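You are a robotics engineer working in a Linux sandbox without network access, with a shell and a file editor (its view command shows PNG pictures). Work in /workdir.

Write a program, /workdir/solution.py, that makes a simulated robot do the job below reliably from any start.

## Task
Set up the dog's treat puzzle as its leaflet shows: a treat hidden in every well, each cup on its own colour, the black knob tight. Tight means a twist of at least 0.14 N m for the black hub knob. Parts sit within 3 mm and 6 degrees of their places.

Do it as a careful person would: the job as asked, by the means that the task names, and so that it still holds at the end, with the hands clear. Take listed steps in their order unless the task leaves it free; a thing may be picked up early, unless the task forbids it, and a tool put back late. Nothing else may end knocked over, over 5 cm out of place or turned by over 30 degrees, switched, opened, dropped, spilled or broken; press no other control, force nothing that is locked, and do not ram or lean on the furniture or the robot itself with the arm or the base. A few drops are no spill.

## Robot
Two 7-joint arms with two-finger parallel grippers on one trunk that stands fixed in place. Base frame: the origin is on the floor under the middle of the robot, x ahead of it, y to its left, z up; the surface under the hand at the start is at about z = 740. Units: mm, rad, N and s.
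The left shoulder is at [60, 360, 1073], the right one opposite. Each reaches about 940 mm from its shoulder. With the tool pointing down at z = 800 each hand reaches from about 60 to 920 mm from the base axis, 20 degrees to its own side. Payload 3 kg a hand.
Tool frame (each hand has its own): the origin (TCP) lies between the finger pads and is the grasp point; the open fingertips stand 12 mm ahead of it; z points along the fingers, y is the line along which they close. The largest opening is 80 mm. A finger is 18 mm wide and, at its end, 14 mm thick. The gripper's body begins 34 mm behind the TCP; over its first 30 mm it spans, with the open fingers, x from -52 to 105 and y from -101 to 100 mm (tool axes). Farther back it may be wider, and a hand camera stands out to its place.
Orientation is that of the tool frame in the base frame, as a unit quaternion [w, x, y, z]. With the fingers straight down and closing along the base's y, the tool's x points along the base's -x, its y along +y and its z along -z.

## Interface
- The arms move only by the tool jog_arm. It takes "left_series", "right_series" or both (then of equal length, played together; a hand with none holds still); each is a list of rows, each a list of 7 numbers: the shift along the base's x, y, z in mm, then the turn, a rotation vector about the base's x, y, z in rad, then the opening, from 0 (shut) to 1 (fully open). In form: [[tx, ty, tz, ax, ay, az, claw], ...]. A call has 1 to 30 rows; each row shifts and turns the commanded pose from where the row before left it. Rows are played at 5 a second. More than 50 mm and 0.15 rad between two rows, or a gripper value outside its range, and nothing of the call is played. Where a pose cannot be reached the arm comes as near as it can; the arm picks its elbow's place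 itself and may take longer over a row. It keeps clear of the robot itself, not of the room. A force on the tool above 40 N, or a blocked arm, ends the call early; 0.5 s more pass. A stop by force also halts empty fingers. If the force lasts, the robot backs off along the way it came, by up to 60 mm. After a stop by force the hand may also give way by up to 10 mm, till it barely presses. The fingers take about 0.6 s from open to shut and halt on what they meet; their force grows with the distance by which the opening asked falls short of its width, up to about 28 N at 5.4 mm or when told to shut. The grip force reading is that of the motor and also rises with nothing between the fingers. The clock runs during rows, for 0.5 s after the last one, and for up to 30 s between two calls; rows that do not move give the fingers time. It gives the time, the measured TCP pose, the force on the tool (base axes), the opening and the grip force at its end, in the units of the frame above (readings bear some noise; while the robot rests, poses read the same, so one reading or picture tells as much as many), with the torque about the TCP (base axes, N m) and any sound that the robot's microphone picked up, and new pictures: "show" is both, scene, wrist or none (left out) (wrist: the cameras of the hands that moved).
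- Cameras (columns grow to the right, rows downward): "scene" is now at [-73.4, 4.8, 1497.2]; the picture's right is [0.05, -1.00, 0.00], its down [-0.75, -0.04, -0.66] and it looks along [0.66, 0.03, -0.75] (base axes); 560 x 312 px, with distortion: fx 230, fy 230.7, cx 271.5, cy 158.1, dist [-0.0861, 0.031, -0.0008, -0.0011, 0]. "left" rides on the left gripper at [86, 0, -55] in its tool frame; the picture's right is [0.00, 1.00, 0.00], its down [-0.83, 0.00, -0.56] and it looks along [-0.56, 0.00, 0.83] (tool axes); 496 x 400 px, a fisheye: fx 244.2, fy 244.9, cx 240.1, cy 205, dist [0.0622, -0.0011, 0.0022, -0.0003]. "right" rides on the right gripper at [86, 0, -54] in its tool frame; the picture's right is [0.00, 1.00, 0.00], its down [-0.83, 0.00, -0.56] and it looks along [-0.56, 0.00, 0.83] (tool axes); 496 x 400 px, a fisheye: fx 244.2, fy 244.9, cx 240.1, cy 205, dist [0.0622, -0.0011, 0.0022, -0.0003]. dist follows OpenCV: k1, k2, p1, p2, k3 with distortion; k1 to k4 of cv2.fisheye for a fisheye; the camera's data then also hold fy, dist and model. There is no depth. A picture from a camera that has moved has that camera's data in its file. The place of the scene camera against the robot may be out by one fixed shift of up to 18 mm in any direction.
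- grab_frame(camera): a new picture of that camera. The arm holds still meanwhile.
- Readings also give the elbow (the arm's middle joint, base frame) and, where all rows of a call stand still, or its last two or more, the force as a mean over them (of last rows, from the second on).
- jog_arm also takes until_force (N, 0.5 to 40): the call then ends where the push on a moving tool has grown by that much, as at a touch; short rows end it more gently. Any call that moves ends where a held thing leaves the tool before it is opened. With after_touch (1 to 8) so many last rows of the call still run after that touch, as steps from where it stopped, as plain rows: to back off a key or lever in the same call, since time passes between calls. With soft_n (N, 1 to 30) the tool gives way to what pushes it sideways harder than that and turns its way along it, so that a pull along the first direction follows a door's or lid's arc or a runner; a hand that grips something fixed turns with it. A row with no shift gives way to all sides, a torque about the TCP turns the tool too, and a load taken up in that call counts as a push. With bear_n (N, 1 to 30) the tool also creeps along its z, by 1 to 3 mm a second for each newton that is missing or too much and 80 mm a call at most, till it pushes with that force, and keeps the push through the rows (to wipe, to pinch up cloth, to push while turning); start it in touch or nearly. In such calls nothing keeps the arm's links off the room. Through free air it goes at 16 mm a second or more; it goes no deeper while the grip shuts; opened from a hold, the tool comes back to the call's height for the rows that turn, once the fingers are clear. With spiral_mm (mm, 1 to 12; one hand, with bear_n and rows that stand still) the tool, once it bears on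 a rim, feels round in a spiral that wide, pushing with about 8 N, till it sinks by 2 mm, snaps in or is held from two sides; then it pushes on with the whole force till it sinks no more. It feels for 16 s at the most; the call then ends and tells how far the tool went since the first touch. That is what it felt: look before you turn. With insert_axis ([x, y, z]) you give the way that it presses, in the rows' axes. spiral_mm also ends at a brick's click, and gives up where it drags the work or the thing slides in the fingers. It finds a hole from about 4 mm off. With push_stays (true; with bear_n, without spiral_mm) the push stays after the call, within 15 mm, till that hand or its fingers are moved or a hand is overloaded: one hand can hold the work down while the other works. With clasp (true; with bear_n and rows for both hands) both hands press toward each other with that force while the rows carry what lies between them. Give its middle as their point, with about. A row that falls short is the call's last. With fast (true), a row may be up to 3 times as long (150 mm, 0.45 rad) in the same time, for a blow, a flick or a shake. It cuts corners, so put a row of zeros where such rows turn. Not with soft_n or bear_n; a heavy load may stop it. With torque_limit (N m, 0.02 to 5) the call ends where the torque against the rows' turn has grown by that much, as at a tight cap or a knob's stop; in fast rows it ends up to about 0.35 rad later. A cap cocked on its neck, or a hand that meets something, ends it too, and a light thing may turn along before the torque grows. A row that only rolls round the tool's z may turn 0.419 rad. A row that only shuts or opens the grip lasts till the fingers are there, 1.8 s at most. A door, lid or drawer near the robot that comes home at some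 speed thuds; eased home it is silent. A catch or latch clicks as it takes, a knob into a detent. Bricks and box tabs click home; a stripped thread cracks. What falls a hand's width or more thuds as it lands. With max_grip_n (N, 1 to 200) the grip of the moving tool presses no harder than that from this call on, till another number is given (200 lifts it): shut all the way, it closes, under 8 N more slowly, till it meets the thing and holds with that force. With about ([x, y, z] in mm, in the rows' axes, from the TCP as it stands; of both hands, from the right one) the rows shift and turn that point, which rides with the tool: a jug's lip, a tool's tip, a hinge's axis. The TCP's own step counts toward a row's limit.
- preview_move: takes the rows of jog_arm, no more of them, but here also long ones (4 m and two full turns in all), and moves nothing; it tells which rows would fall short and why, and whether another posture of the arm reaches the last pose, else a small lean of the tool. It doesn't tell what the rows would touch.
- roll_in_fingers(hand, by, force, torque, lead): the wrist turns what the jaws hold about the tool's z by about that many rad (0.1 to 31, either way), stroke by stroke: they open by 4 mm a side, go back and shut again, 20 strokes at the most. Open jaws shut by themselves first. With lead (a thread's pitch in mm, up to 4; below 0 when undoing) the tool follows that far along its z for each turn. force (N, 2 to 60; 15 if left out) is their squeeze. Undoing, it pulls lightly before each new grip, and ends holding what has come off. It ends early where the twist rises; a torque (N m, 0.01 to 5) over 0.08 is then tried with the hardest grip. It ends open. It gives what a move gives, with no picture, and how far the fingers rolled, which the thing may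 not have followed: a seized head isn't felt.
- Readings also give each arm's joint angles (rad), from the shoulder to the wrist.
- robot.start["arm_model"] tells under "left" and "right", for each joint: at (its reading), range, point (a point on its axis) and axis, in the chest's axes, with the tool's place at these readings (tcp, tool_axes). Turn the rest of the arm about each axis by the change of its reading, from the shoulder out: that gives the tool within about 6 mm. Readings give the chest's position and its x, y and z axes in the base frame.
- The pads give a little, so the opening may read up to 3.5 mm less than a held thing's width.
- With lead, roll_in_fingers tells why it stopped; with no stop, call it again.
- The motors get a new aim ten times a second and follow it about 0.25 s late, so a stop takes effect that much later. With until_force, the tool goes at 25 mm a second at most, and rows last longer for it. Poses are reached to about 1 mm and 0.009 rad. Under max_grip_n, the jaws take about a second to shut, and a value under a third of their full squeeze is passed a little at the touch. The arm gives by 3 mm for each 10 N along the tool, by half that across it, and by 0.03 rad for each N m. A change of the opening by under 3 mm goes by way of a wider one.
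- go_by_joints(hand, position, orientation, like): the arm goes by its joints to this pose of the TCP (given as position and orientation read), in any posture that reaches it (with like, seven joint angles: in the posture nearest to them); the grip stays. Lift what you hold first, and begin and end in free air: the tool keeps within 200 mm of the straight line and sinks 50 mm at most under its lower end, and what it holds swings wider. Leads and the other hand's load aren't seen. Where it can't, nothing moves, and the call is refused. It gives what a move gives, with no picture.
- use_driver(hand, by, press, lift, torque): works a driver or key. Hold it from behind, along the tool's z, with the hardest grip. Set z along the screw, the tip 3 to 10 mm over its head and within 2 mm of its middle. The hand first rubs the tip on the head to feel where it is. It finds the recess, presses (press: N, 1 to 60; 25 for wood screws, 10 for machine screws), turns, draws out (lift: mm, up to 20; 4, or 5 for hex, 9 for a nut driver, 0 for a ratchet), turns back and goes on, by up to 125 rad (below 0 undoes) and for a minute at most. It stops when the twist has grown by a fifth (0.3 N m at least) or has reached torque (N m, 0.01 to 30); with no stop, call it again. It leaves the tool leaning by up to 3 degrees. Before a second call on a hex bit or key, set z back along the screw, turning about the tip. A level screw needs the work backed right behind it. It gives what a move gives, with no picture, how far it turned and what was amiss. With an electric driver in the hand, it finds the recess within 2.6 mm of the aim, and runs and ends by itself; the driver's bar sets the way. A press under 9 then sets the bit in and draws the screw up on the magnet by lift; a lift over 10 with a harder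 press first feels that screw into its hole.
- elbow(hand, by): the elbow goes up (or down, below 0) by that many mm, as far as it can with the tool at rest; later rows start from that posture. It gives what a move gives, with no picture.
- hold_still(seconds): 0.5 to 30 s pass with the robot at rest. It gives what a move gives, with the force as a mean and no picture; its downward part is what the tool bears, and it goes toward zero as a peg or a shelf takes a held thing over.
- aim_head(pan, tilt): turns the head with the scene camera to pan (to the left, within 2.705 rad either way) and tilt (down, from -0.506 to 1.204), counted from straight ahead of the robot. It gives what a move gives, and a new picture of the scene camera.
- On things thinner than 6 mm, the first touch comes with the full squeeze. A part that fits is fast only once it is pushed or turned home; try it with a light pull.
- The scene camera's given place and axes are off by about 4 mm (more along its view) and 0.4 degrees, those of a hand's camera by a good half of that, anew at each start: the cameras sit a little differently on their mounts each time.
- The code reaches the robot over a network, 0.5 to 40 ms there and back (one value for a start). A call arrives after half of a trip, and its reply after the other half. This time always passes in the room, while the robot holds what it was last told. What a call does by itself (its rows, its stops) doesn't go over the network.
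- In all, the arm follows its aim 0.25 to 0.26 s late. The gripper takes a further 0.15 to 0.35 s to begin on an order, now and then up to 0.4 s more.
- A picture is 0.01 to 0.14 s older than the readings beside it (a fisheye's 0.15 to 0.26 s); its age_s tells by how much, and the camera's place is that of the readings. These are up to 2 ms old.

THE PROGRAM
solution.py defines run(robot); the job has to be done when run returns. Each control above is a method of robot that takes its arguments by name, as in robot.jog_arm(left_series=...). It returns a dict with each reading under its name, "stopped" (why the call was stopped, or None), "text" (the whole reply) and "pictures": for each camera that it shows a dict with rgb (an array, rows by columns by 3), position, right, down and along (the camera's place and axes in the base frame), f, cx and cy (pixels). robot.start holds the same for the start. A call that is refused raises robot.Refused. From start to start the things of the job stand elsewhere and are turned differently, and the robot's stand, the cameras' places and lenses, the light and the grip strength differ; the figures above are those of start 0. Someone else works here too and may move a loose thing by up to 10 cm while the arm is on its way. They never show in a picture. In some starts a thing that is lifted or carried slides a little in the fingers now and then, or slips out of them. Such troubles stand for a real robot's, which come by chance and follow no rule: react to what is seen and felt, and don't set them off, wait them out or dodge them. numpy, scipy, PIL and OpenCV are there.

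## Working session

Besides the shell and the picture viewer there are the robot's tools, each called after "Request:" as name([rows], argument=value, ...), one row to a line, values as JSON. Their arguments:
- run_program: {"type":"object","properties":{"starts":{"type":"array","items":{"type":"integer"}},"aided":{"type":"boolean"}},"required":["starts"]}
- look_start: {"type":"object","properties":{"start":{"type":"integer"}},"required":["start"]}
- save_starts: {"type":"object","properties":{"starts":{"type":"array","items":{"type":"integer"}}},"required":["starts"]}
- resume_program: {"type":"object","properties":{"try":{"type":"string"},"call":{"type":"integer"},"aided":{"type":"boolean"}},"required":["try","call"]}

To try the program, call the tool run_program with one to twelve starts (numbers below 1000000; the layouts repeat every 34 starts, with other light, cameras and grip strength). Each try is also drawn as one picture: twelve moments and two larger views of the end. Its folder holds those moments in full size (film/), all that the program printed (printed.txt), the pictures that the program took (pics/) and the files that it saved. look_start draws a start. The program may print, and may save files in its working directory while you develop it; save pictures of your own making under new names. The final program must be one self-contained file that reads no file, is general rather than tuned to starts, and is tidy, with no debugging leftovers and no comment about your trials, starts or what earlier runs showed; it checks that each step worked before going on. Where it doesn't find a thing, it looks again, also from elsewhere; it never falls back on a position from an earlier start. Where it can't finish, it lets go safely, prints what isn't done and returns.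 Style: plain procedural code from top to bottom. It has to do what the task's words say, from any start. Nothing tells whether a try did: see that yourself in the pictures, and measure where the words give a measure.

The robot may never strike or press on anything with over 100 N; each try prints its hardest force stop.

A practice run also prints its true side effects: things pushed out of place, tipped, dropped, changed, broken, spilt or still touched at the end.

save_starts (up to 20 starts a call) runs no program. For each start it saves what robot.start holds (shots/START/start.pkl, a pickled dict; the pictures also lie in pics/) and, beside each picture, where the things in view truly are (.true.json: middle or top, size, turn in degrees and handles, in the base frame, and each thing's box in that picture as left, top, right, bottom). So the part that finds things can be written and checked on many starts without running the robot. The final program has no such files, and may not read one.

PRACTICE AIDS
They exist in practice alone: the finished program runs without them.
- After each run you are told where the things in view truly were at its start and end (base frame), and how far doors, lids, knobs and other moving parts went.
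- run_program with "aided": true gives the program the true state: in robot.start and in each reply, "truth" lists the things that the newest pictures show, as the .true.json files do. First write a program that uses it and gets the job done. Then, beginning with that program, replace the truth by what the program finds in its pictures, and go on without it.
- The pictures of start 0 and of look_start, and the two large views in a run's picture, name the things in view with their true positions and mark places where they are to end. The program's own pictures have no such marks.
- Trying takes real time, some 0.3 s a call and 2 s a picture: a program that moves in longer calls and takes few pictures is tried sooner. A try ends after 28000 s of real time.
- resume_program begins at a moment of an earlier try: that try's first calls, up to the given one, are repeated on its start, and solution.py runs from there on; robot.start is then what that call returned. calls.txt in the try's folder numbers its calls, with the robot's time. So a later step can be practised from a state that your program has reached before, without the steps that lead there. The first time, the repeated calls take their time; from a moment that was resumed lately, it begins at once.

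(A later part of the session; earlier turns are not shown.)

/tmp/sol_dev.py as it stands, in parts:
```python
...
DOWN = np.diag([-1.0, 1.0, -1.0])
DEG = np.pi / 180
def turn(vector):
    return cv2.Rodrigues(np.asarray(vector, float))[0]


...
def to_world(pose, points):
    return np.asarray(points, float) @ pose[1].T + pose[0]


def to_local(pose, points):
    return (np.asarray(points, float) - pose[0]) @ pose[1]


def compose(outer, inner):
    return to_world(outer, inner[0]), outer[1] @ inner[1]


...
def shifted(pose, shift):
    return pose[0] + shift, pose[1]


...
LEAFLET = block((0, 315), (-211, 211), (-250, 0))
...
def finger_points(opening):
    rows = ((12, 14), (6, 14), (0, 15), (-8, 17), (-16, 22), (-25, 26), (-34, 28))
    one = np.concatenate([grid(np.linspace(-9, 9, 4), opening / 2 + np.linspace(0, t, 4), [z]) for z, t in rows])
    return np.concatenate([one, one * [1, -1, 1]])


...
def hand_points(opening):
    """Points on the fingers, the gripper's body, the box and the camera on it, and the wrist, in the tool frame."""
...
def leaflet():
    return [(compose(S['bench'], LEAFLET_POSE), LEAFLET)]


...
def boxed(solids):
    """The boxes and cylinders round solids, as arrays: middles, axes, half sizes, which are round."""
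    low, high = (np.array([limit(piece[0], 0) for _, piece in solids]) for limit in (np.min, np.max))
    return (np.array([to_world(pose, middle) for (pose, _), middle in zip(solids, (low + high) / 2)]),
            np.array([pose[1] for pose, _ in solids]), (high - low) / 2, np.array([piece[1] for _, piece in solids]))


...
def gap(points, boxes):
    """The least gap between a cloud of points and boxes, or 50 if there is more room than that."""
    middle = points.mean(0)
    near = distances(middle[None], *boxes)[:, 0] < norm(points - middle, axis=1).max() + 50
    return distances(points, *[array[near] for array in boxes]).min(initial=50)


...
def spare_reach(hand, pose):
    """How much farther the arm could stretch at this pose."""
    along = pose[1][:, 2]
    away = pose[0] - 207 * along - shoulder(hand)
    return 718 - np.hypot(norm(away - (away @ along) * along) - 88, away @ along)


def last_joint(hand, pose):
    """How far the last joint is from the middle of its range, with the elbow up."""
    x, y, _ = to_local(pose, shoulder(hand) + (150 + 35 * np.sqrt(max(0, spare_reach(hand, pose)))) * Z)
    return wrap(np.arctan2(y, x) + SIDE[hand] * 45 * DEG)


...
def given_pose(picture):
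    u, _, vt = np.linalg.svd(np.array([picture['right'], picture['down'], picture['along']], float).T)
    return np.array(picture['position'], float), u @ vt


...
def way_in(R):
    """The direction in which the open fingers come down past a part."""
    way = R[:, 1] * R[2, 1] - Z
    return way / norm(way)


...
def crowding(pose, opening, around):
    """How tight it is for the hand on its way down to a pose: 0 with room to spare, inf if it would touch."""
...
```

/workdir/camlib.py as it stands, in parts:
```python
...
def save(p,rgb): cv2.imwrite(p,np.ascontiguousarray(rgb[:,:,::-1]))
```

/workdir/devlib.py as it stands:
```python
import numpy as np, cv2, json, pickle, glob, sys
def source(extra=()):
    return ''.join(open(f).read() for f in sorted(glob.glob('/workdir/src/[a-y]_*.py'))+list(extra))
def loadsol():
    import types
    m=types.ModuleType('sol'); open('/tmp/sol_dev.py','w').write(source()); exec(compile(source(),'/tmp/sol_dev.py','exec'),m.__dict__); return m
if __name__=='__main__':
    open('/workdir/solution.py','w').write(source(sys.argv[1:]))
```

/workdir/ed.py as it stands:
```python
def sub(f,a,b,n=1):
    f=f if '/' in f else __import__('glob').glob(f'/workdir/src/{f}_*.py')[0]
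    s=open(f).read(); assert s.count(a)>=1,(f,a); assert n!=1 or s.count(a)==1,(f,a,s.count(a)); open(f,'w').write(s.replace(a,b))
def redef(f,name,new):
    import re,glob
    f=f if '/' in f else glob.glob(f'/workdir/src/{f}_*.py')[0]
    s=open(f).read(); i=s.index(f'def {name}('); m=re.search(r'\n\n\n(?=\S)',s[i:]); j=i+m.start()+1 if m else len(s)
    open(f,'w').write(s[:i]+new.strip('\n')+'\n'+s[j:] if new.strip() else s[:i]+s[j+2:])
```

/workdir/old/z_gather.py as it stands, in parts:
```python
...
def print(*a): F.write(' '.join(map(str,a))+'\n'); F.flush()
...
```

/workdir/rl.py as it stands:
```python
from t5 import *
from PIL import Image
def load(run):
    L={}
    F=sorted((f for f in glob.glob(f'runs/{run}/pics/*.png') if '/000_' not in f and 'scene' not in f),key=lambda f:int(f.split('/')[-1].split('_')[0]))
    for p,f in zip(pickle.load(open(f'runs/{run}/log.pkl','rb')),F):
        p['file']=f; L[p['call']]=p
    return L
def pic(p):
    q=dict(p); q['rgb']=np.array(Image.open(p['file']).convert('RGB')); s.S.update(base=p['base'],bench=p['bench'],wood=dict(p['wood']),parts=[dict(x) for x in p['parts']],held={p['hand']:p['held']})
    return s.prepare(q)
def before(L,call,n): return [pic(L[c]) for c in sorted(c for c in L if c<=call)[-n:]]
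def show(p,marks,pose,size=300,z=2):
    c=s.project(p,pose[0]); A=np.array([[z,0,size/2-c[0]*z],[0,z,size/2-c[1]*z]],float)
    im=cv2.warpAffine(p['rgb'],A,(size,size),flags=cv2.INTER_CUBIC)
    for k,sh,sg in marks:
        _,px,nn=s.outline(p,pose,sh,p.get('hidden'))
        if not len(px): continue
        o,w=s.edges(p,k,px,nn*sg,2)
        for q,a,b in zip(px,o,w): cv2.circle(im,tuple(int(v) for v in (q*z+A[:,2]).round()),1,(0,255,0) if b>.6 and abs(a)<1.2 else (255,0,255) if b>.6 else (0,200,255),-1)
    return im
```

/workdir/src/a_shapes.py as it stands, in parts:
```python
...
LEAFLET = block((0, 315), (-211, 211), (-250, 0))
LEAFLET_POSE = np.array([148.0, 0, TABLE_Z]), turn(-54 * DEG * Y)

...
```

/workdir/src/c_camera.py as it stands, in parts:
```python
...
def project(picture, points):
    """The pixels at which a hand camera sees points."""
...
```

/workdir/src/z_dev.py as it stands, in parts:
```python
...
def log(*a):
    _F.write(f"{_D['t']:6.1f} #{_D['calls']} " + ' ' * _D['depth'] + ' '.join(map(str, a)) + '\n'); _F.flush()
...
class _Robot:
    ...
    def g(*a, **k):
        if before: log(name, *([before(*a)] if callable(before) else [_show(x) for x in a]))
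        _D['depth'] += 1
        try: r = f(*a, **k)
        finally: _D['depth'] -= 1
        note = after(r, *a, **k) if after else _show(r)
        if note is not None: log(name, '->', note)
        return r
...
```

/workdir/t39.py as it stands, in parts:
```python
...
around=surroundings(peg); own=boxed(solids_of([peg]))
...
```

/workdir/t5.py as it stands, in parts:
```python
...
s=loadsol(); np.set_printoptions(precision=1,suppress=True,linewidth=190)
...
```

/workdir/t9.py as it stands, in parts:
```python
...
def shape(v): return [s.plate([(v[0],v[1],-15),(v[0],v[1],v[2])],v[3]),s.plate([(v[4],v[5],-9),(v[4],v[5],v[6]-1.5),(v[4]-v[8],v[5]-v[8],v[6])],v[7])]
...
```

View /workdir/view/v.png

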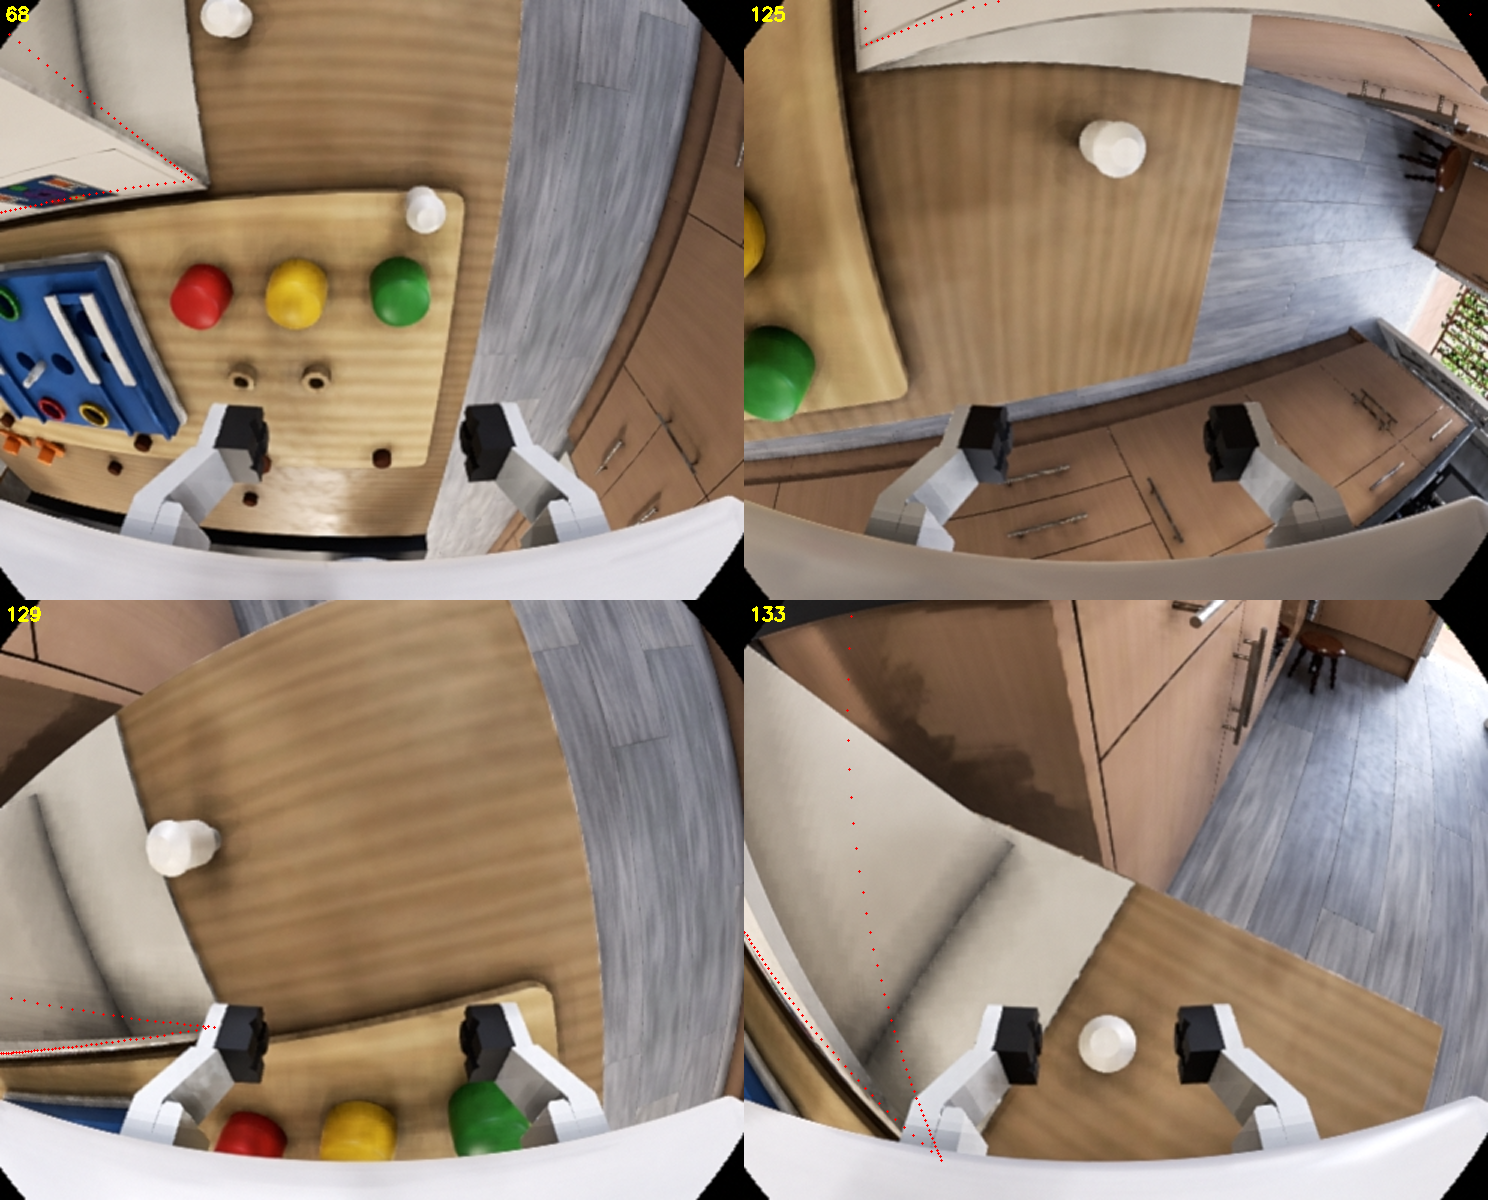

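```bash
cd /workdir; export OMP_NUM_THREADS=1; sed -n 1,52p src/c_camera.py | grep -n "def " ; cat > t42.py <<'EOF'
from rl import *
from scipy.optimize import least_squares
L=load('030_start33')
obs={68:[(0,92),(100,137),(208,188)],125:[(114,72),(230,36),(356,8)],129:[(0,462),(110,455),(215,440)],133:[(0,265),(60,400),(150,525)]}
corner={68:(208,188),125:(114,72)}
b=L[68]['bench']
def res(v):
    x0,y0,ang,dy=v; out=[]
    pts=s.to_world(b,np.array([x0,y0,-36])+np.linspace(-5,315,1500)[:,None]*[np.cos(ang*s.DEG),dy,np.sin(ang*s.DEG)])
    for c,P in obs.items():
        px=s.project(L[c],pts)*1.5
        out+=[np.linalg.norm(px-u,axis=1).min() for u in P]
    for c,u in corner.items(): out+=list(s.project(L[c],s.to_world(b,[x0,y0,-36]))*1.5-u)
    return np.array(out+[dy*100])
r=least_squares(res,[145,-214,60,0],diff_step=1e-3); print(r.x,r.fun.round(1))
EOF
python3 t42.py
```

```text
5:def project(picture, points):
14:def rays(picture, pixels):
23:def given_pose(picture):
28:def look(hand):
36:def has_room(pose):
40:def look_from(hand, pose):
49:def view_pose(hand, target, span, wrist, lean, aim):
[ 139.  -223.4   59.4    0. ] [14.9  7.1  0.9  0.5  4.6  2.4 11.1  7.7  1.6  9.3  1.7  0.6  1.7  1.9 -8.8  3.3  0.9]
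```

```bash
cd /workdir; export OMP_NUM_THREADS=1; cat > t43.py <<'EOF'
import sys
from rl import *
x0,hw,ang,ln=map(float,sys.argv[1:5]); ims=[]
for spec in sys.argv[5:]:
    run,c=spec.split(':'); L=load(run); p=L[int(c)] if c.isdigit() else [q for q in L.values() if q['hand']==c[:-1]][int(c[-1])]
    last=list(L.values())[-1]; bench=last['bench']
    im=cv2.resize(np.array(Image.open(p['file']).convert('RGB')),None,fx=1.5,fy=1.5,interpolation=cv2.INTER_CUBIC)
    pose=s.compose(bench,(np.array([x0,0,-36]),s.turn(-ang*s.DEG*s.Y)))
    cam=dict(p,pose=s.compose(s.given_pose(p),last['mount'] if last['hand']==p['hand'] else [q for q in L.values() if q['hand']==p['hand']][-1]['mount']))
    for a,b in (((0,-hw,0),(ln,-hw,0)),((0,hw,0),(ln,hw,0)),((0,-hw,0),(0,hw,0)),((ln,-hw,0),(ln,hw,0))):
        pts=s.to_world(pose,np.linspace(a,b,60)); q=s.to_local(cam['pose'],pts); px=s.project(cam,pts)
        for u,z in zip(px,q[:,2]):
            if z>0: cv2.circle(im,tuple(int(v) for v in (u*1.5).round()),1,(255,0,0),-1)
    cv2.putText(im,spec+' '+str(p['call']),(5,20),0,.6,(255,255,0),2)
    ims.append(im)
Image.fromarray(np.vstack([np.hstack(ims[i:i+2]) for i in range(0,len(ims),2)])).save('/workdir/view/v.png')
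EOF
python3 t43.py 148 211 54 315 030_start33:left0 030_start33:left2 030_start33:right0 030_start33:right2
```

```text
(no output)
```

View /workdir/view/v.png

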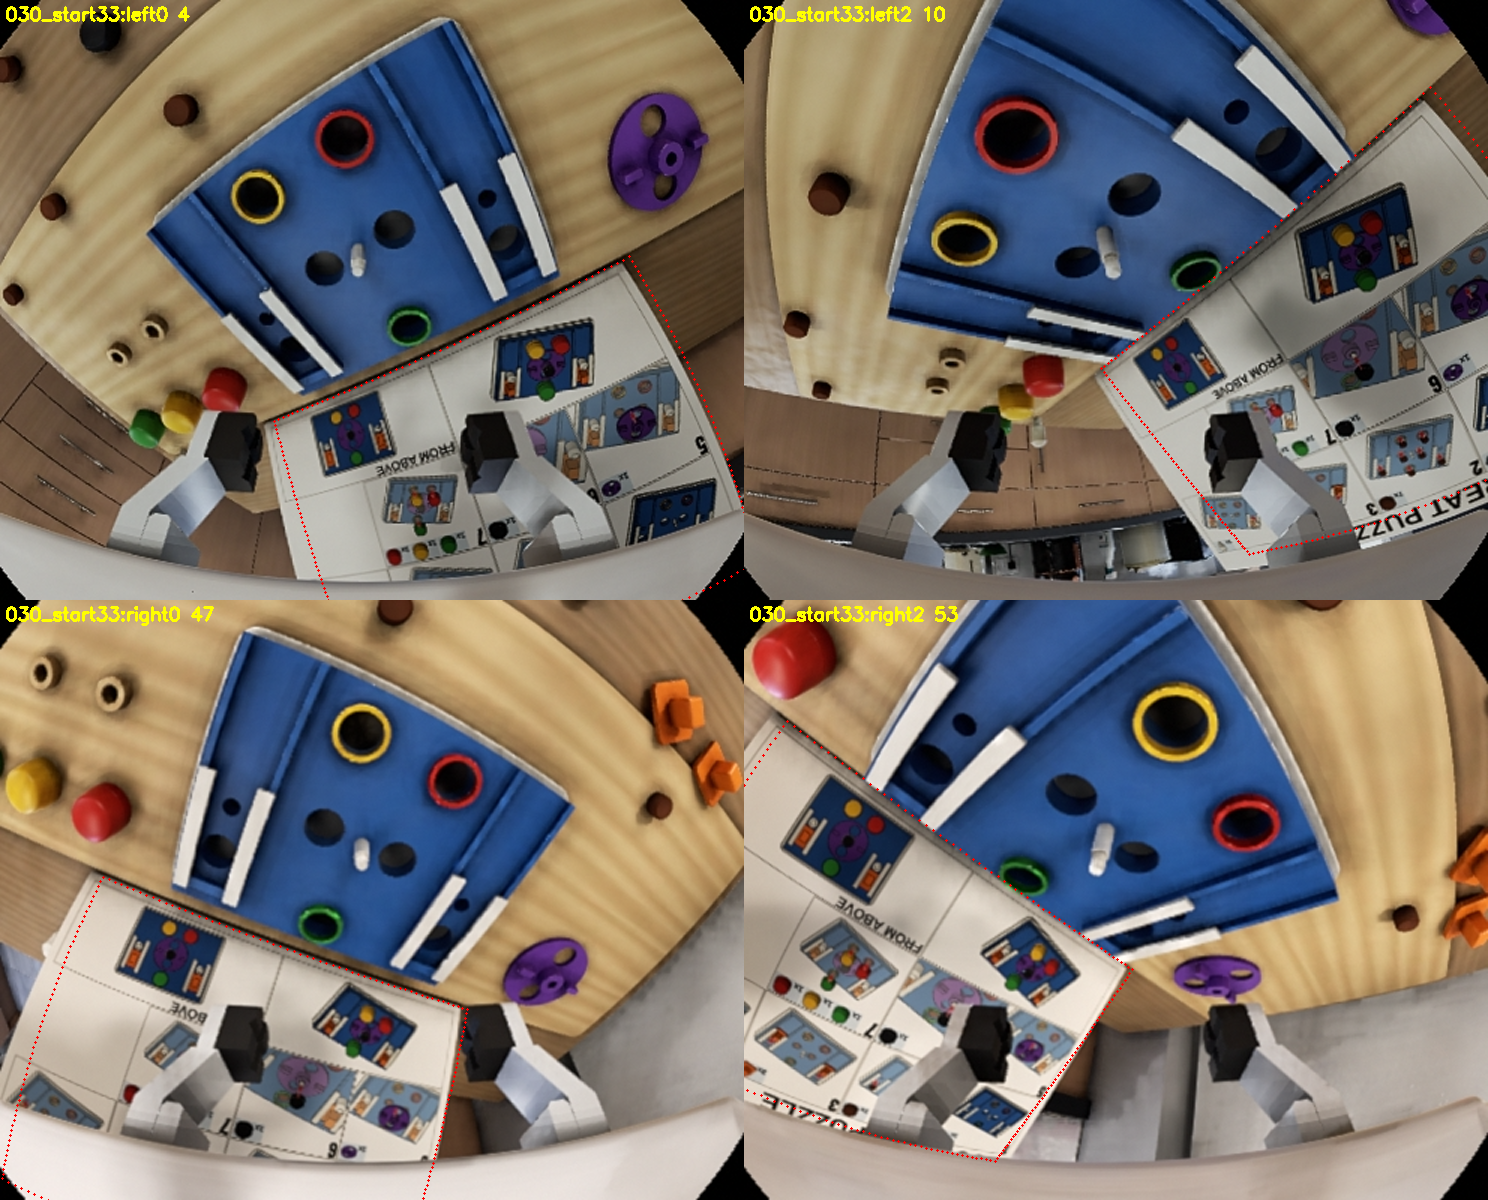

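```bash
cd /workdir; export OMP_NUM_THREADS=1; python3 t43.py 148 211 54 315 028_start272:left0 028_start274:left0 028_start275:left0 028_start281:left0 028_start283:left0 028_start287:left0
```

```text
(no output)
```

View /workdir/view/v.png

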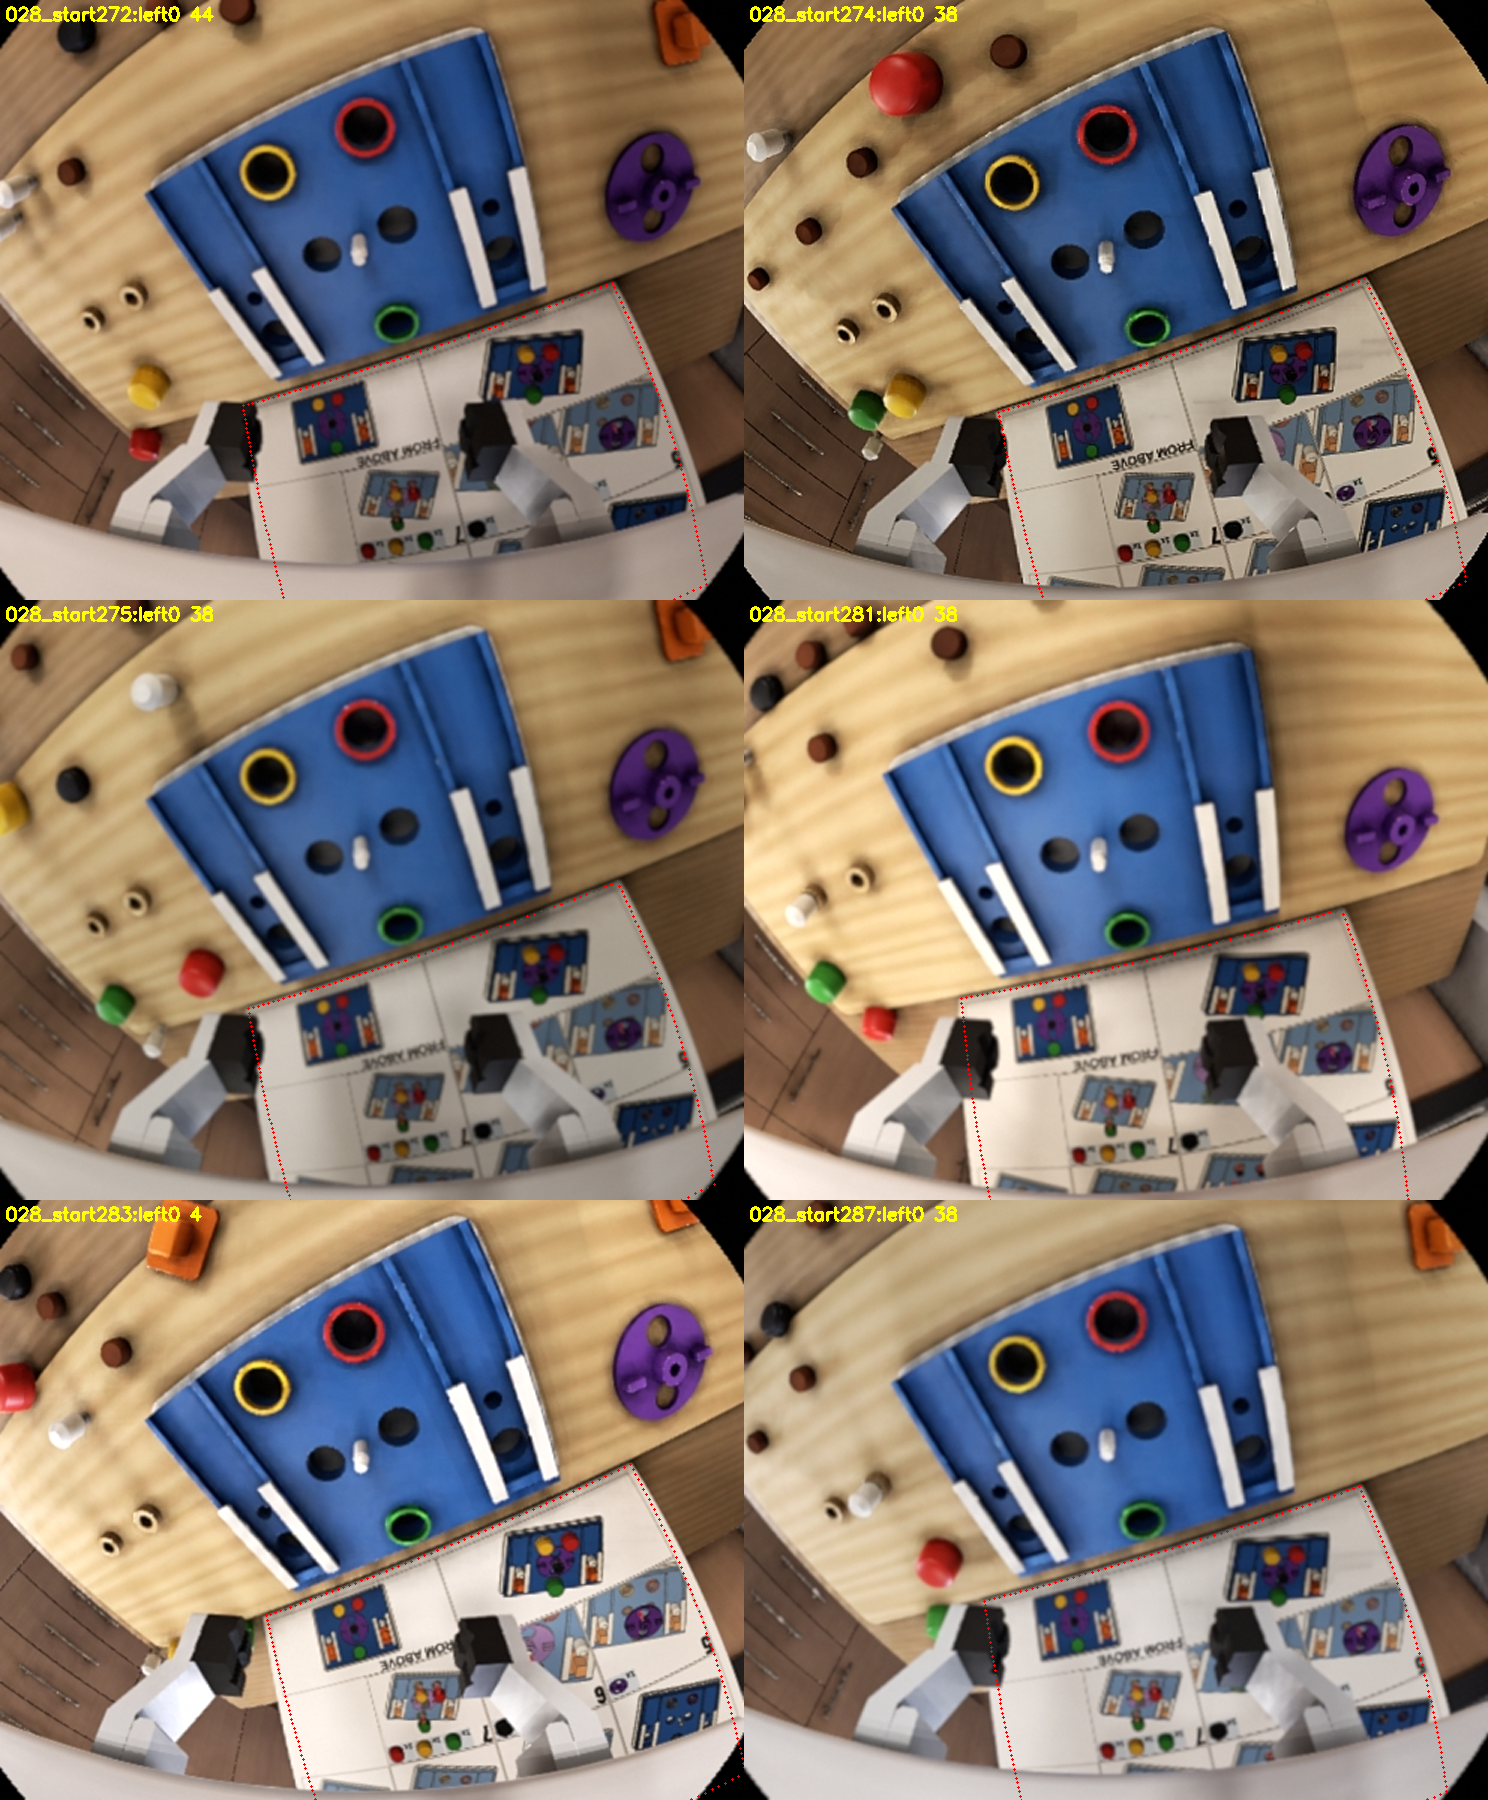

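```bash
cd /workdir; export OMP_NUM_THREADS=1; python3 t43.py 148 211 60 300 028_start272:left0 028_start283:left0 028_start275:right2 028_start281:right2 028_start283:left2 028_start287:right0; python3 - <<'EOF'
import cv2,glob,numpy as np,json,pickle
import devlib; s=devlib.loadsol()
for d in sorted(glob.glob('runs/02[78]*')+glob.glob('runs/030*')):
    f=sorted(glob.glob(d+'/film/*.png')); a,b=(cv2.imread(x) for x in (f[0],f[-1]))
    J=json.load(open(d+'/pics/000_scene.json')); bench=pickle.load(open(d+'/log.pkl','rb'))[-1]['bench']
    A=cv2.imread(d+'/pics/000_scene.png'); k=a.shape[1]/A.shape[1]; oy=(a.shape[0]-A.shape[0]*k)/2
    pts=s.to_world(s.compose(bench,(np.array([148,0,-36]),s.turn(-60*s.DEG*s.Y))),[[10,-200,0],[290,-200,0],[290,200,0],[10,200,0]])
    R=np.c_[J['right'],J['down'],J['along']]; q=(pts-J['position'])@R; px=(q[:,:2]/q[:,2:]*J['f']+[J['cx'],J['cy']])*k+[0,oy]
    m=np.zeros(a.shape[:2],np.uint8); cv2.fillConvexPoly(m,px.astype(np.int32),255)
    ga,gb=(cv2.cvtColor(x,cv2.COLOR_BGR2GRAY) for x in (a,b))
    p=cv2.goodFeaturesToTrack(gb,60,0.05,3,mask=m)
    p2,st,err=cv2.calcOpticalFlowPyrLK(gb,ga,p,None,winSize=(11,11),maxLevel=1)
    fl=(p-p2)[:,0][(st[:,0]>0)&(err[:,0]<np.percentile(err,40))]
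    print(d[5:],np.median(fl,0).round(2),len(fl),end=' | ')
EOF
```

```text
027_start239 [-0.22  0.1 ] 24 | 027_start242 [0.05 0.  ] 24 | 027_start245 [-0. -0.] 24 | 027_start252 [ 0.01 -0.1 ] 24 | 027_start257 [-0.04 -0.01] 24 | 027_start259 [0.05 0.  ] 24 | 027_start260 [ 0.05 -0.01] 24 | 027_start261 [ 0.06 -0.01] 24 | 027_start263 [-0.08  0.11] 24 | 027_start265 [0.05 0.01] 24 | 027_start266 [ 0.06 -0.03] 24 | 027_start270 [ 0.04 -0.01] 24 | 028_start272 [0.06 0.  ] 24 | 028_start274 [ 0.03 -0.01] 24 | 028_start275 [ 0.04 -0.02] 24 | 028_start277 [ 0.03 -0.02] 24 | 028_start278 [ 0.01 -0.09] 24 | 028_start280 [0.01 0.04] 24 | 028_start281 [-0.12 -0.08] 24 | 028_start282 [-0.   -0.01] 24 | 028_start283 [ 0.07 -0.01] 24 | 028_start284 [-0.07  0.06] 24 | 028_start285 [-0.01  0.  ] 24 | 028_start287 [0.03 0.03] 24 | 030_start101 [-1.46 -0.68] 24 | 030_start135 [-1.26 -0.31] 24 | 030_start169 [-1.4  -0.47] 24 | 030_start33 [-0.86 -0.55] 24 | 
```

View /workdir/view/v.png

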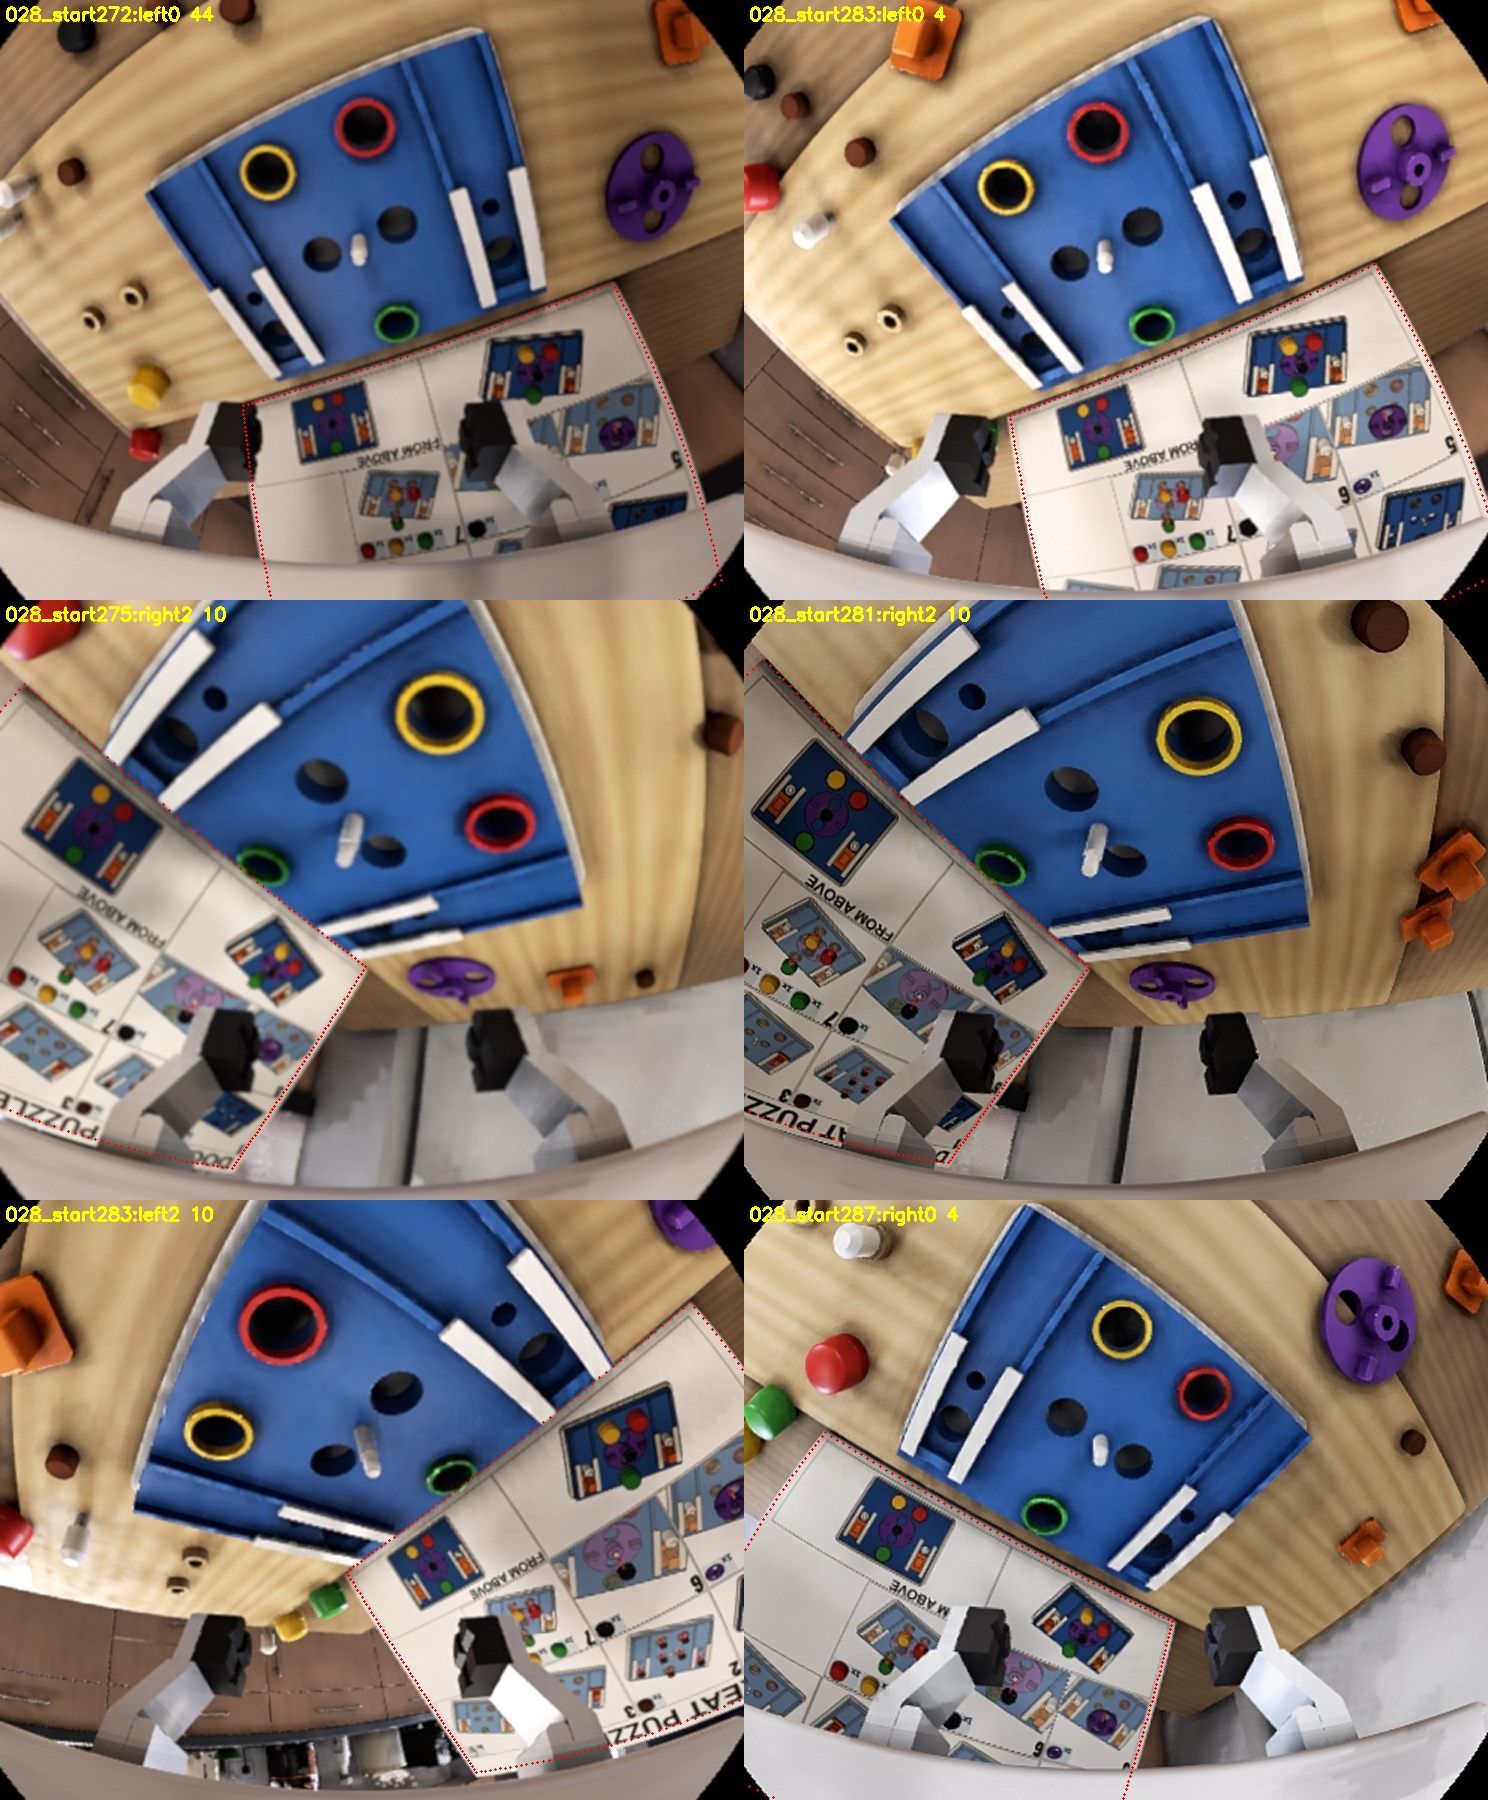

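```bash
cd /workdir; export OMP_NUM_THREADS=1; cat > /tmp/e.py <<'EOF'
from ed import *
sub('a','turn(-54 * DEG * Y)','turn(-60 * DEG * Y)')
EOF
PYTHONPATH=. python3 /tmp/e.py; cat t11.py | head -40; sed -e '/^res=\[\]/,$d' t38.py > t39.py; cat >> t39.py <<'EOF'
res=[]
real=boxed([(shifted(leaflet()[0][0],[0,-9,0]),LEAFLET)])
for spin in np.arange(195,241,7.5):
  for pitch in np.arange(45,76,7.5):
    R=turn(Z*spin*DEG)@DOWN@turn(Y*pitch*DEG)
    way=way_in(R)
    for lift,aside in ((0,0),(0,3),(2.5,0),(5,0),(2.5,3),(0,5),(0,6)):
      off=-6*R[:,2]-lift*way+aside*np.cross(way,R[:,1])
      for skew in range(-24,25,6):
        A=turn(np.cross(Z,R[:,1])*skew*DEG); g=(point+A@off,A@R)
        sp=spare_reach('right',g)
        if sp<2.5: continue
        f,b=np.split(to_world(g,hand_points(33)),[len(finger_points(33))])
        gg=gap(b,around[0]); gl=gap(b,around[1])
        if gg>5 and gl>5: res.append((spin,pitch,lift,aside,skew,sp,gg,gl,gap(b,real),gap(f,own),last_joint('right',g)/DEG,g[1][2,2],crowding(g,33,around)))
for r in sorted(res,key=lambda r:-r[8])[:30]: print(np.array(r))
EOF
python3 t39.py
```

```text
from devlib import *; from lay import base; from truthlib import truth
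import time, multiprocessing as mp
s=loadsol(); np.set_printoptions(precision=0,suppress=True,linewidth=190); S=s.S
def kind_of(name):
    w=name.split(); return w[0] if w[-1]=='cup' else w[-1]
PL=[('treat',(*w,-9)) for w in s.WELLS]+[('cover',(-50,y,15)) for y in (95,-95)]+[('peg',(*h,6)) for h in s.PEG_HOLES]+[('wheel',(0,0,10)),('knob',(0,0,37))]+[(k,(*v,17)) for k,v in zip(s.CUPS,s.RING_WELLS)]
def lean(R): return round(np.degrees(np.arccos(min(1,-R[2,2]))))
def one(i):
    t0=time.time(); rng=np.random.default_rng(i); b=np.r_[base(i),776]; S['bench']=S['base']=(b,np.eye(3)); S['parts']=[]; S['working']='left'; out=[]
    for t in truth(i):
        k=kind_of(t['name'])
        if k not in s.SHAPE: continue
        c=np.array(t['centre'],float); tl=np.radians(t['tilt']); R=s.turn(s.Z*np.radians(t['yaw']+90)) if k in s.ORIENTED else np.eye(3)
        if tl>.05:
            az=0 if c[0]>b[0] else np.pi
            if k=='peg': az=np.radians(t['yaw']-90)
            R=s.turn(s.turn(s.Z*az)@s.Y*tl)@R
        S['parts'].append(dict(kind=k,pose=s.tidied(k,(c,R)),place=None))
    for k,at in PL:
        goal=s.compose(S['base'],(np.array(at,float),np.eye(3))); part=min(s.loose(k),key=lambda p:np.linalg.norm(p['pose'][0]-goal[0])); msg=''
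        for step in range(3):
            plan=s.make_plan(part,goal); c=part['pose'][0]-b
            if not plan: msg+=f' NO PLAN {c} t{np.degrees(s.tilt_of(part["pose"])):.0f}'; break
            hold=plan['hold']; sk=np.degrees(np.arcsin(abs(plan['grip'][1][:,1]@part['pose'][1][:,2]))); others=s.surroundings(part); plan['spot']=plan['relay'] and plan['relay'][0]; h=plan['hand']; S['working']=h
            cost,rel=s.best_release(h,k,hold,*(plan['relay'] or (goal,None)),others); T=s.compose(rel,s.inverse(hold))
            tilt=np.degrees(s.tilt_of(part['pose']))
            if plan['spot'] or lean(T[1])>(23 if k in s.CUPS else 1) or plan['opening']<s.WIDTH[k]+14:
                msg+=f" [{h[0]} {c[:2]} t{tilt:.0f} pick{lean(plan['grip'][1])} put{lean(T[1])} sl{np.degrees(s.tilt_of(rel)):.0f}"+(f' sk{sk:.0f}' if sk>1 else '')+(' narrow' if plan['opening']<s.WIDTH[k]+14 else '')+(f" via{(plan['spot'][0]-b)[:2]}]" if plan['spot'] else ']')
            if not plan['spot']: break
            part['pose']=plan['spot'] if s.tilt_of(rel)<1 else s.tidied(k,rel)
        part['place']=at; part['pose']=s.shifted(goal,s.X*100*(k=='cover'))
        if msg: out.append(k+msg)
    return i,b,round(time.time()-t0),out
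if __name__=='__main__':
  with mp.Pool(2) as pool:
    for i,b,t,out in pool.imap(one,[int(a) for a in sys.argv[1:]] or range(34)): print(i,b[:2],f'{t}s',*out,sep=' | ',flush=True)
[ 225.    60.     0.     6.   -12.     3.5    7.6   13.5    8.3    3.3 -110.9   -0.5    0.2]
[ 225.    60.     0.     5.   -12.     2.9    7.6   12.6    7.4    3.2 -111.6   -0.5    0.3]
[ 225.    60.     2.5    3.   -12.     2.6   10.    12.     6.6    3.3 -112.2   -0.5    0.3]
[ 217.5   60.     0.     6.     0.     4.4   11.5   11.8    6.3    5.2 -125.3   -0.5    0.3]
[ 217.5   60.     0.     5.     0.     3.7   11.5   10.9    5.6    5.2 -126.    -0.5    0.4]
[ 217.5   67.5    2.5    3.     0.     3.7    5.6   10.5    5.4    5.2 -113.9   -0.4    inf]
[ 217.5   60.     2.5    3.     0.     2.9   14.     9.8    5.3    5.2 -127.1   -0.5    0.5]
[ 225.    52.5    0.     6.   -12.     3.2   13.3   10.4    5.     3.4 -124.1   -0.6    0.4]
[ 210.    60.     0.     6.    12.     5.5    7.6    9.8    4.5    3.3 -137.1   -0.5    0.5]
[ 225.    52.5    0.     5.   -12.     2.5   13.6    9.6    4.2    3.4 -124.8   -0.6    0.5]
[ 217.5   60.     0.     6.    -6.     6.9    9.4    8.4    4.     4.4 -116.9   -0.5    0.6]
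[ 210.    60.     0.     5.    12.     4.7    7.6    9.     3.7    3.2 -137.8   -0.5    0.6]
[ 210.    60.     2.5    3.    12.     3.5   10.     8.5    3.2    3.3 -139.2   -0.5    0.6]
[ 217.5   60.     0.     5.    -6.     6.2    9.4    7.5    3.1    4.3 -117.5   -0.5    0.7]
[ 210.    60.     0.     6.     6.     7.7    9.4    6.2    3.     4.4 -130.3   -0.5    inf]
[ 225.    60.     5.     0.   -18.     4.5    6.5    7.2    2.8    2.6 -103.    -0.5    inf]
[ 210.    60.     0.     3.    12.     3.     7.6    7.5    2.2    2.8 -139.4   -0.5    0.7]
[ 217.5   60.     2.5    3.    -6.     5.5   11.9    6.3    2.2    4.4 -118.4   -0.5    inf]
[ 210.    60.     0.     5.     6.     6.9    9.4    5.4    2.1    4.3 -131.    -0.5    inf]
[ 225.    52.5    0.     6.   -18.     6.4    7.6    6.7    1.6    2.6 -114.7   -0.6    inf]
[ 225.    52.5    2.5    3.   -18.     5.5    9.8    6.1    1.5    2.3 -115.8   -0.6    inf]
[ 217.5   60.     0.     3.    -6.     4.6    9.4    5.8    1.4    4.2 -118.9   -0.5    inf]
[ 225.    52.5    0.     5.   -18.     5.7    8.3    5.9    1.     2.3 -115.3   -0.6    inf]
```

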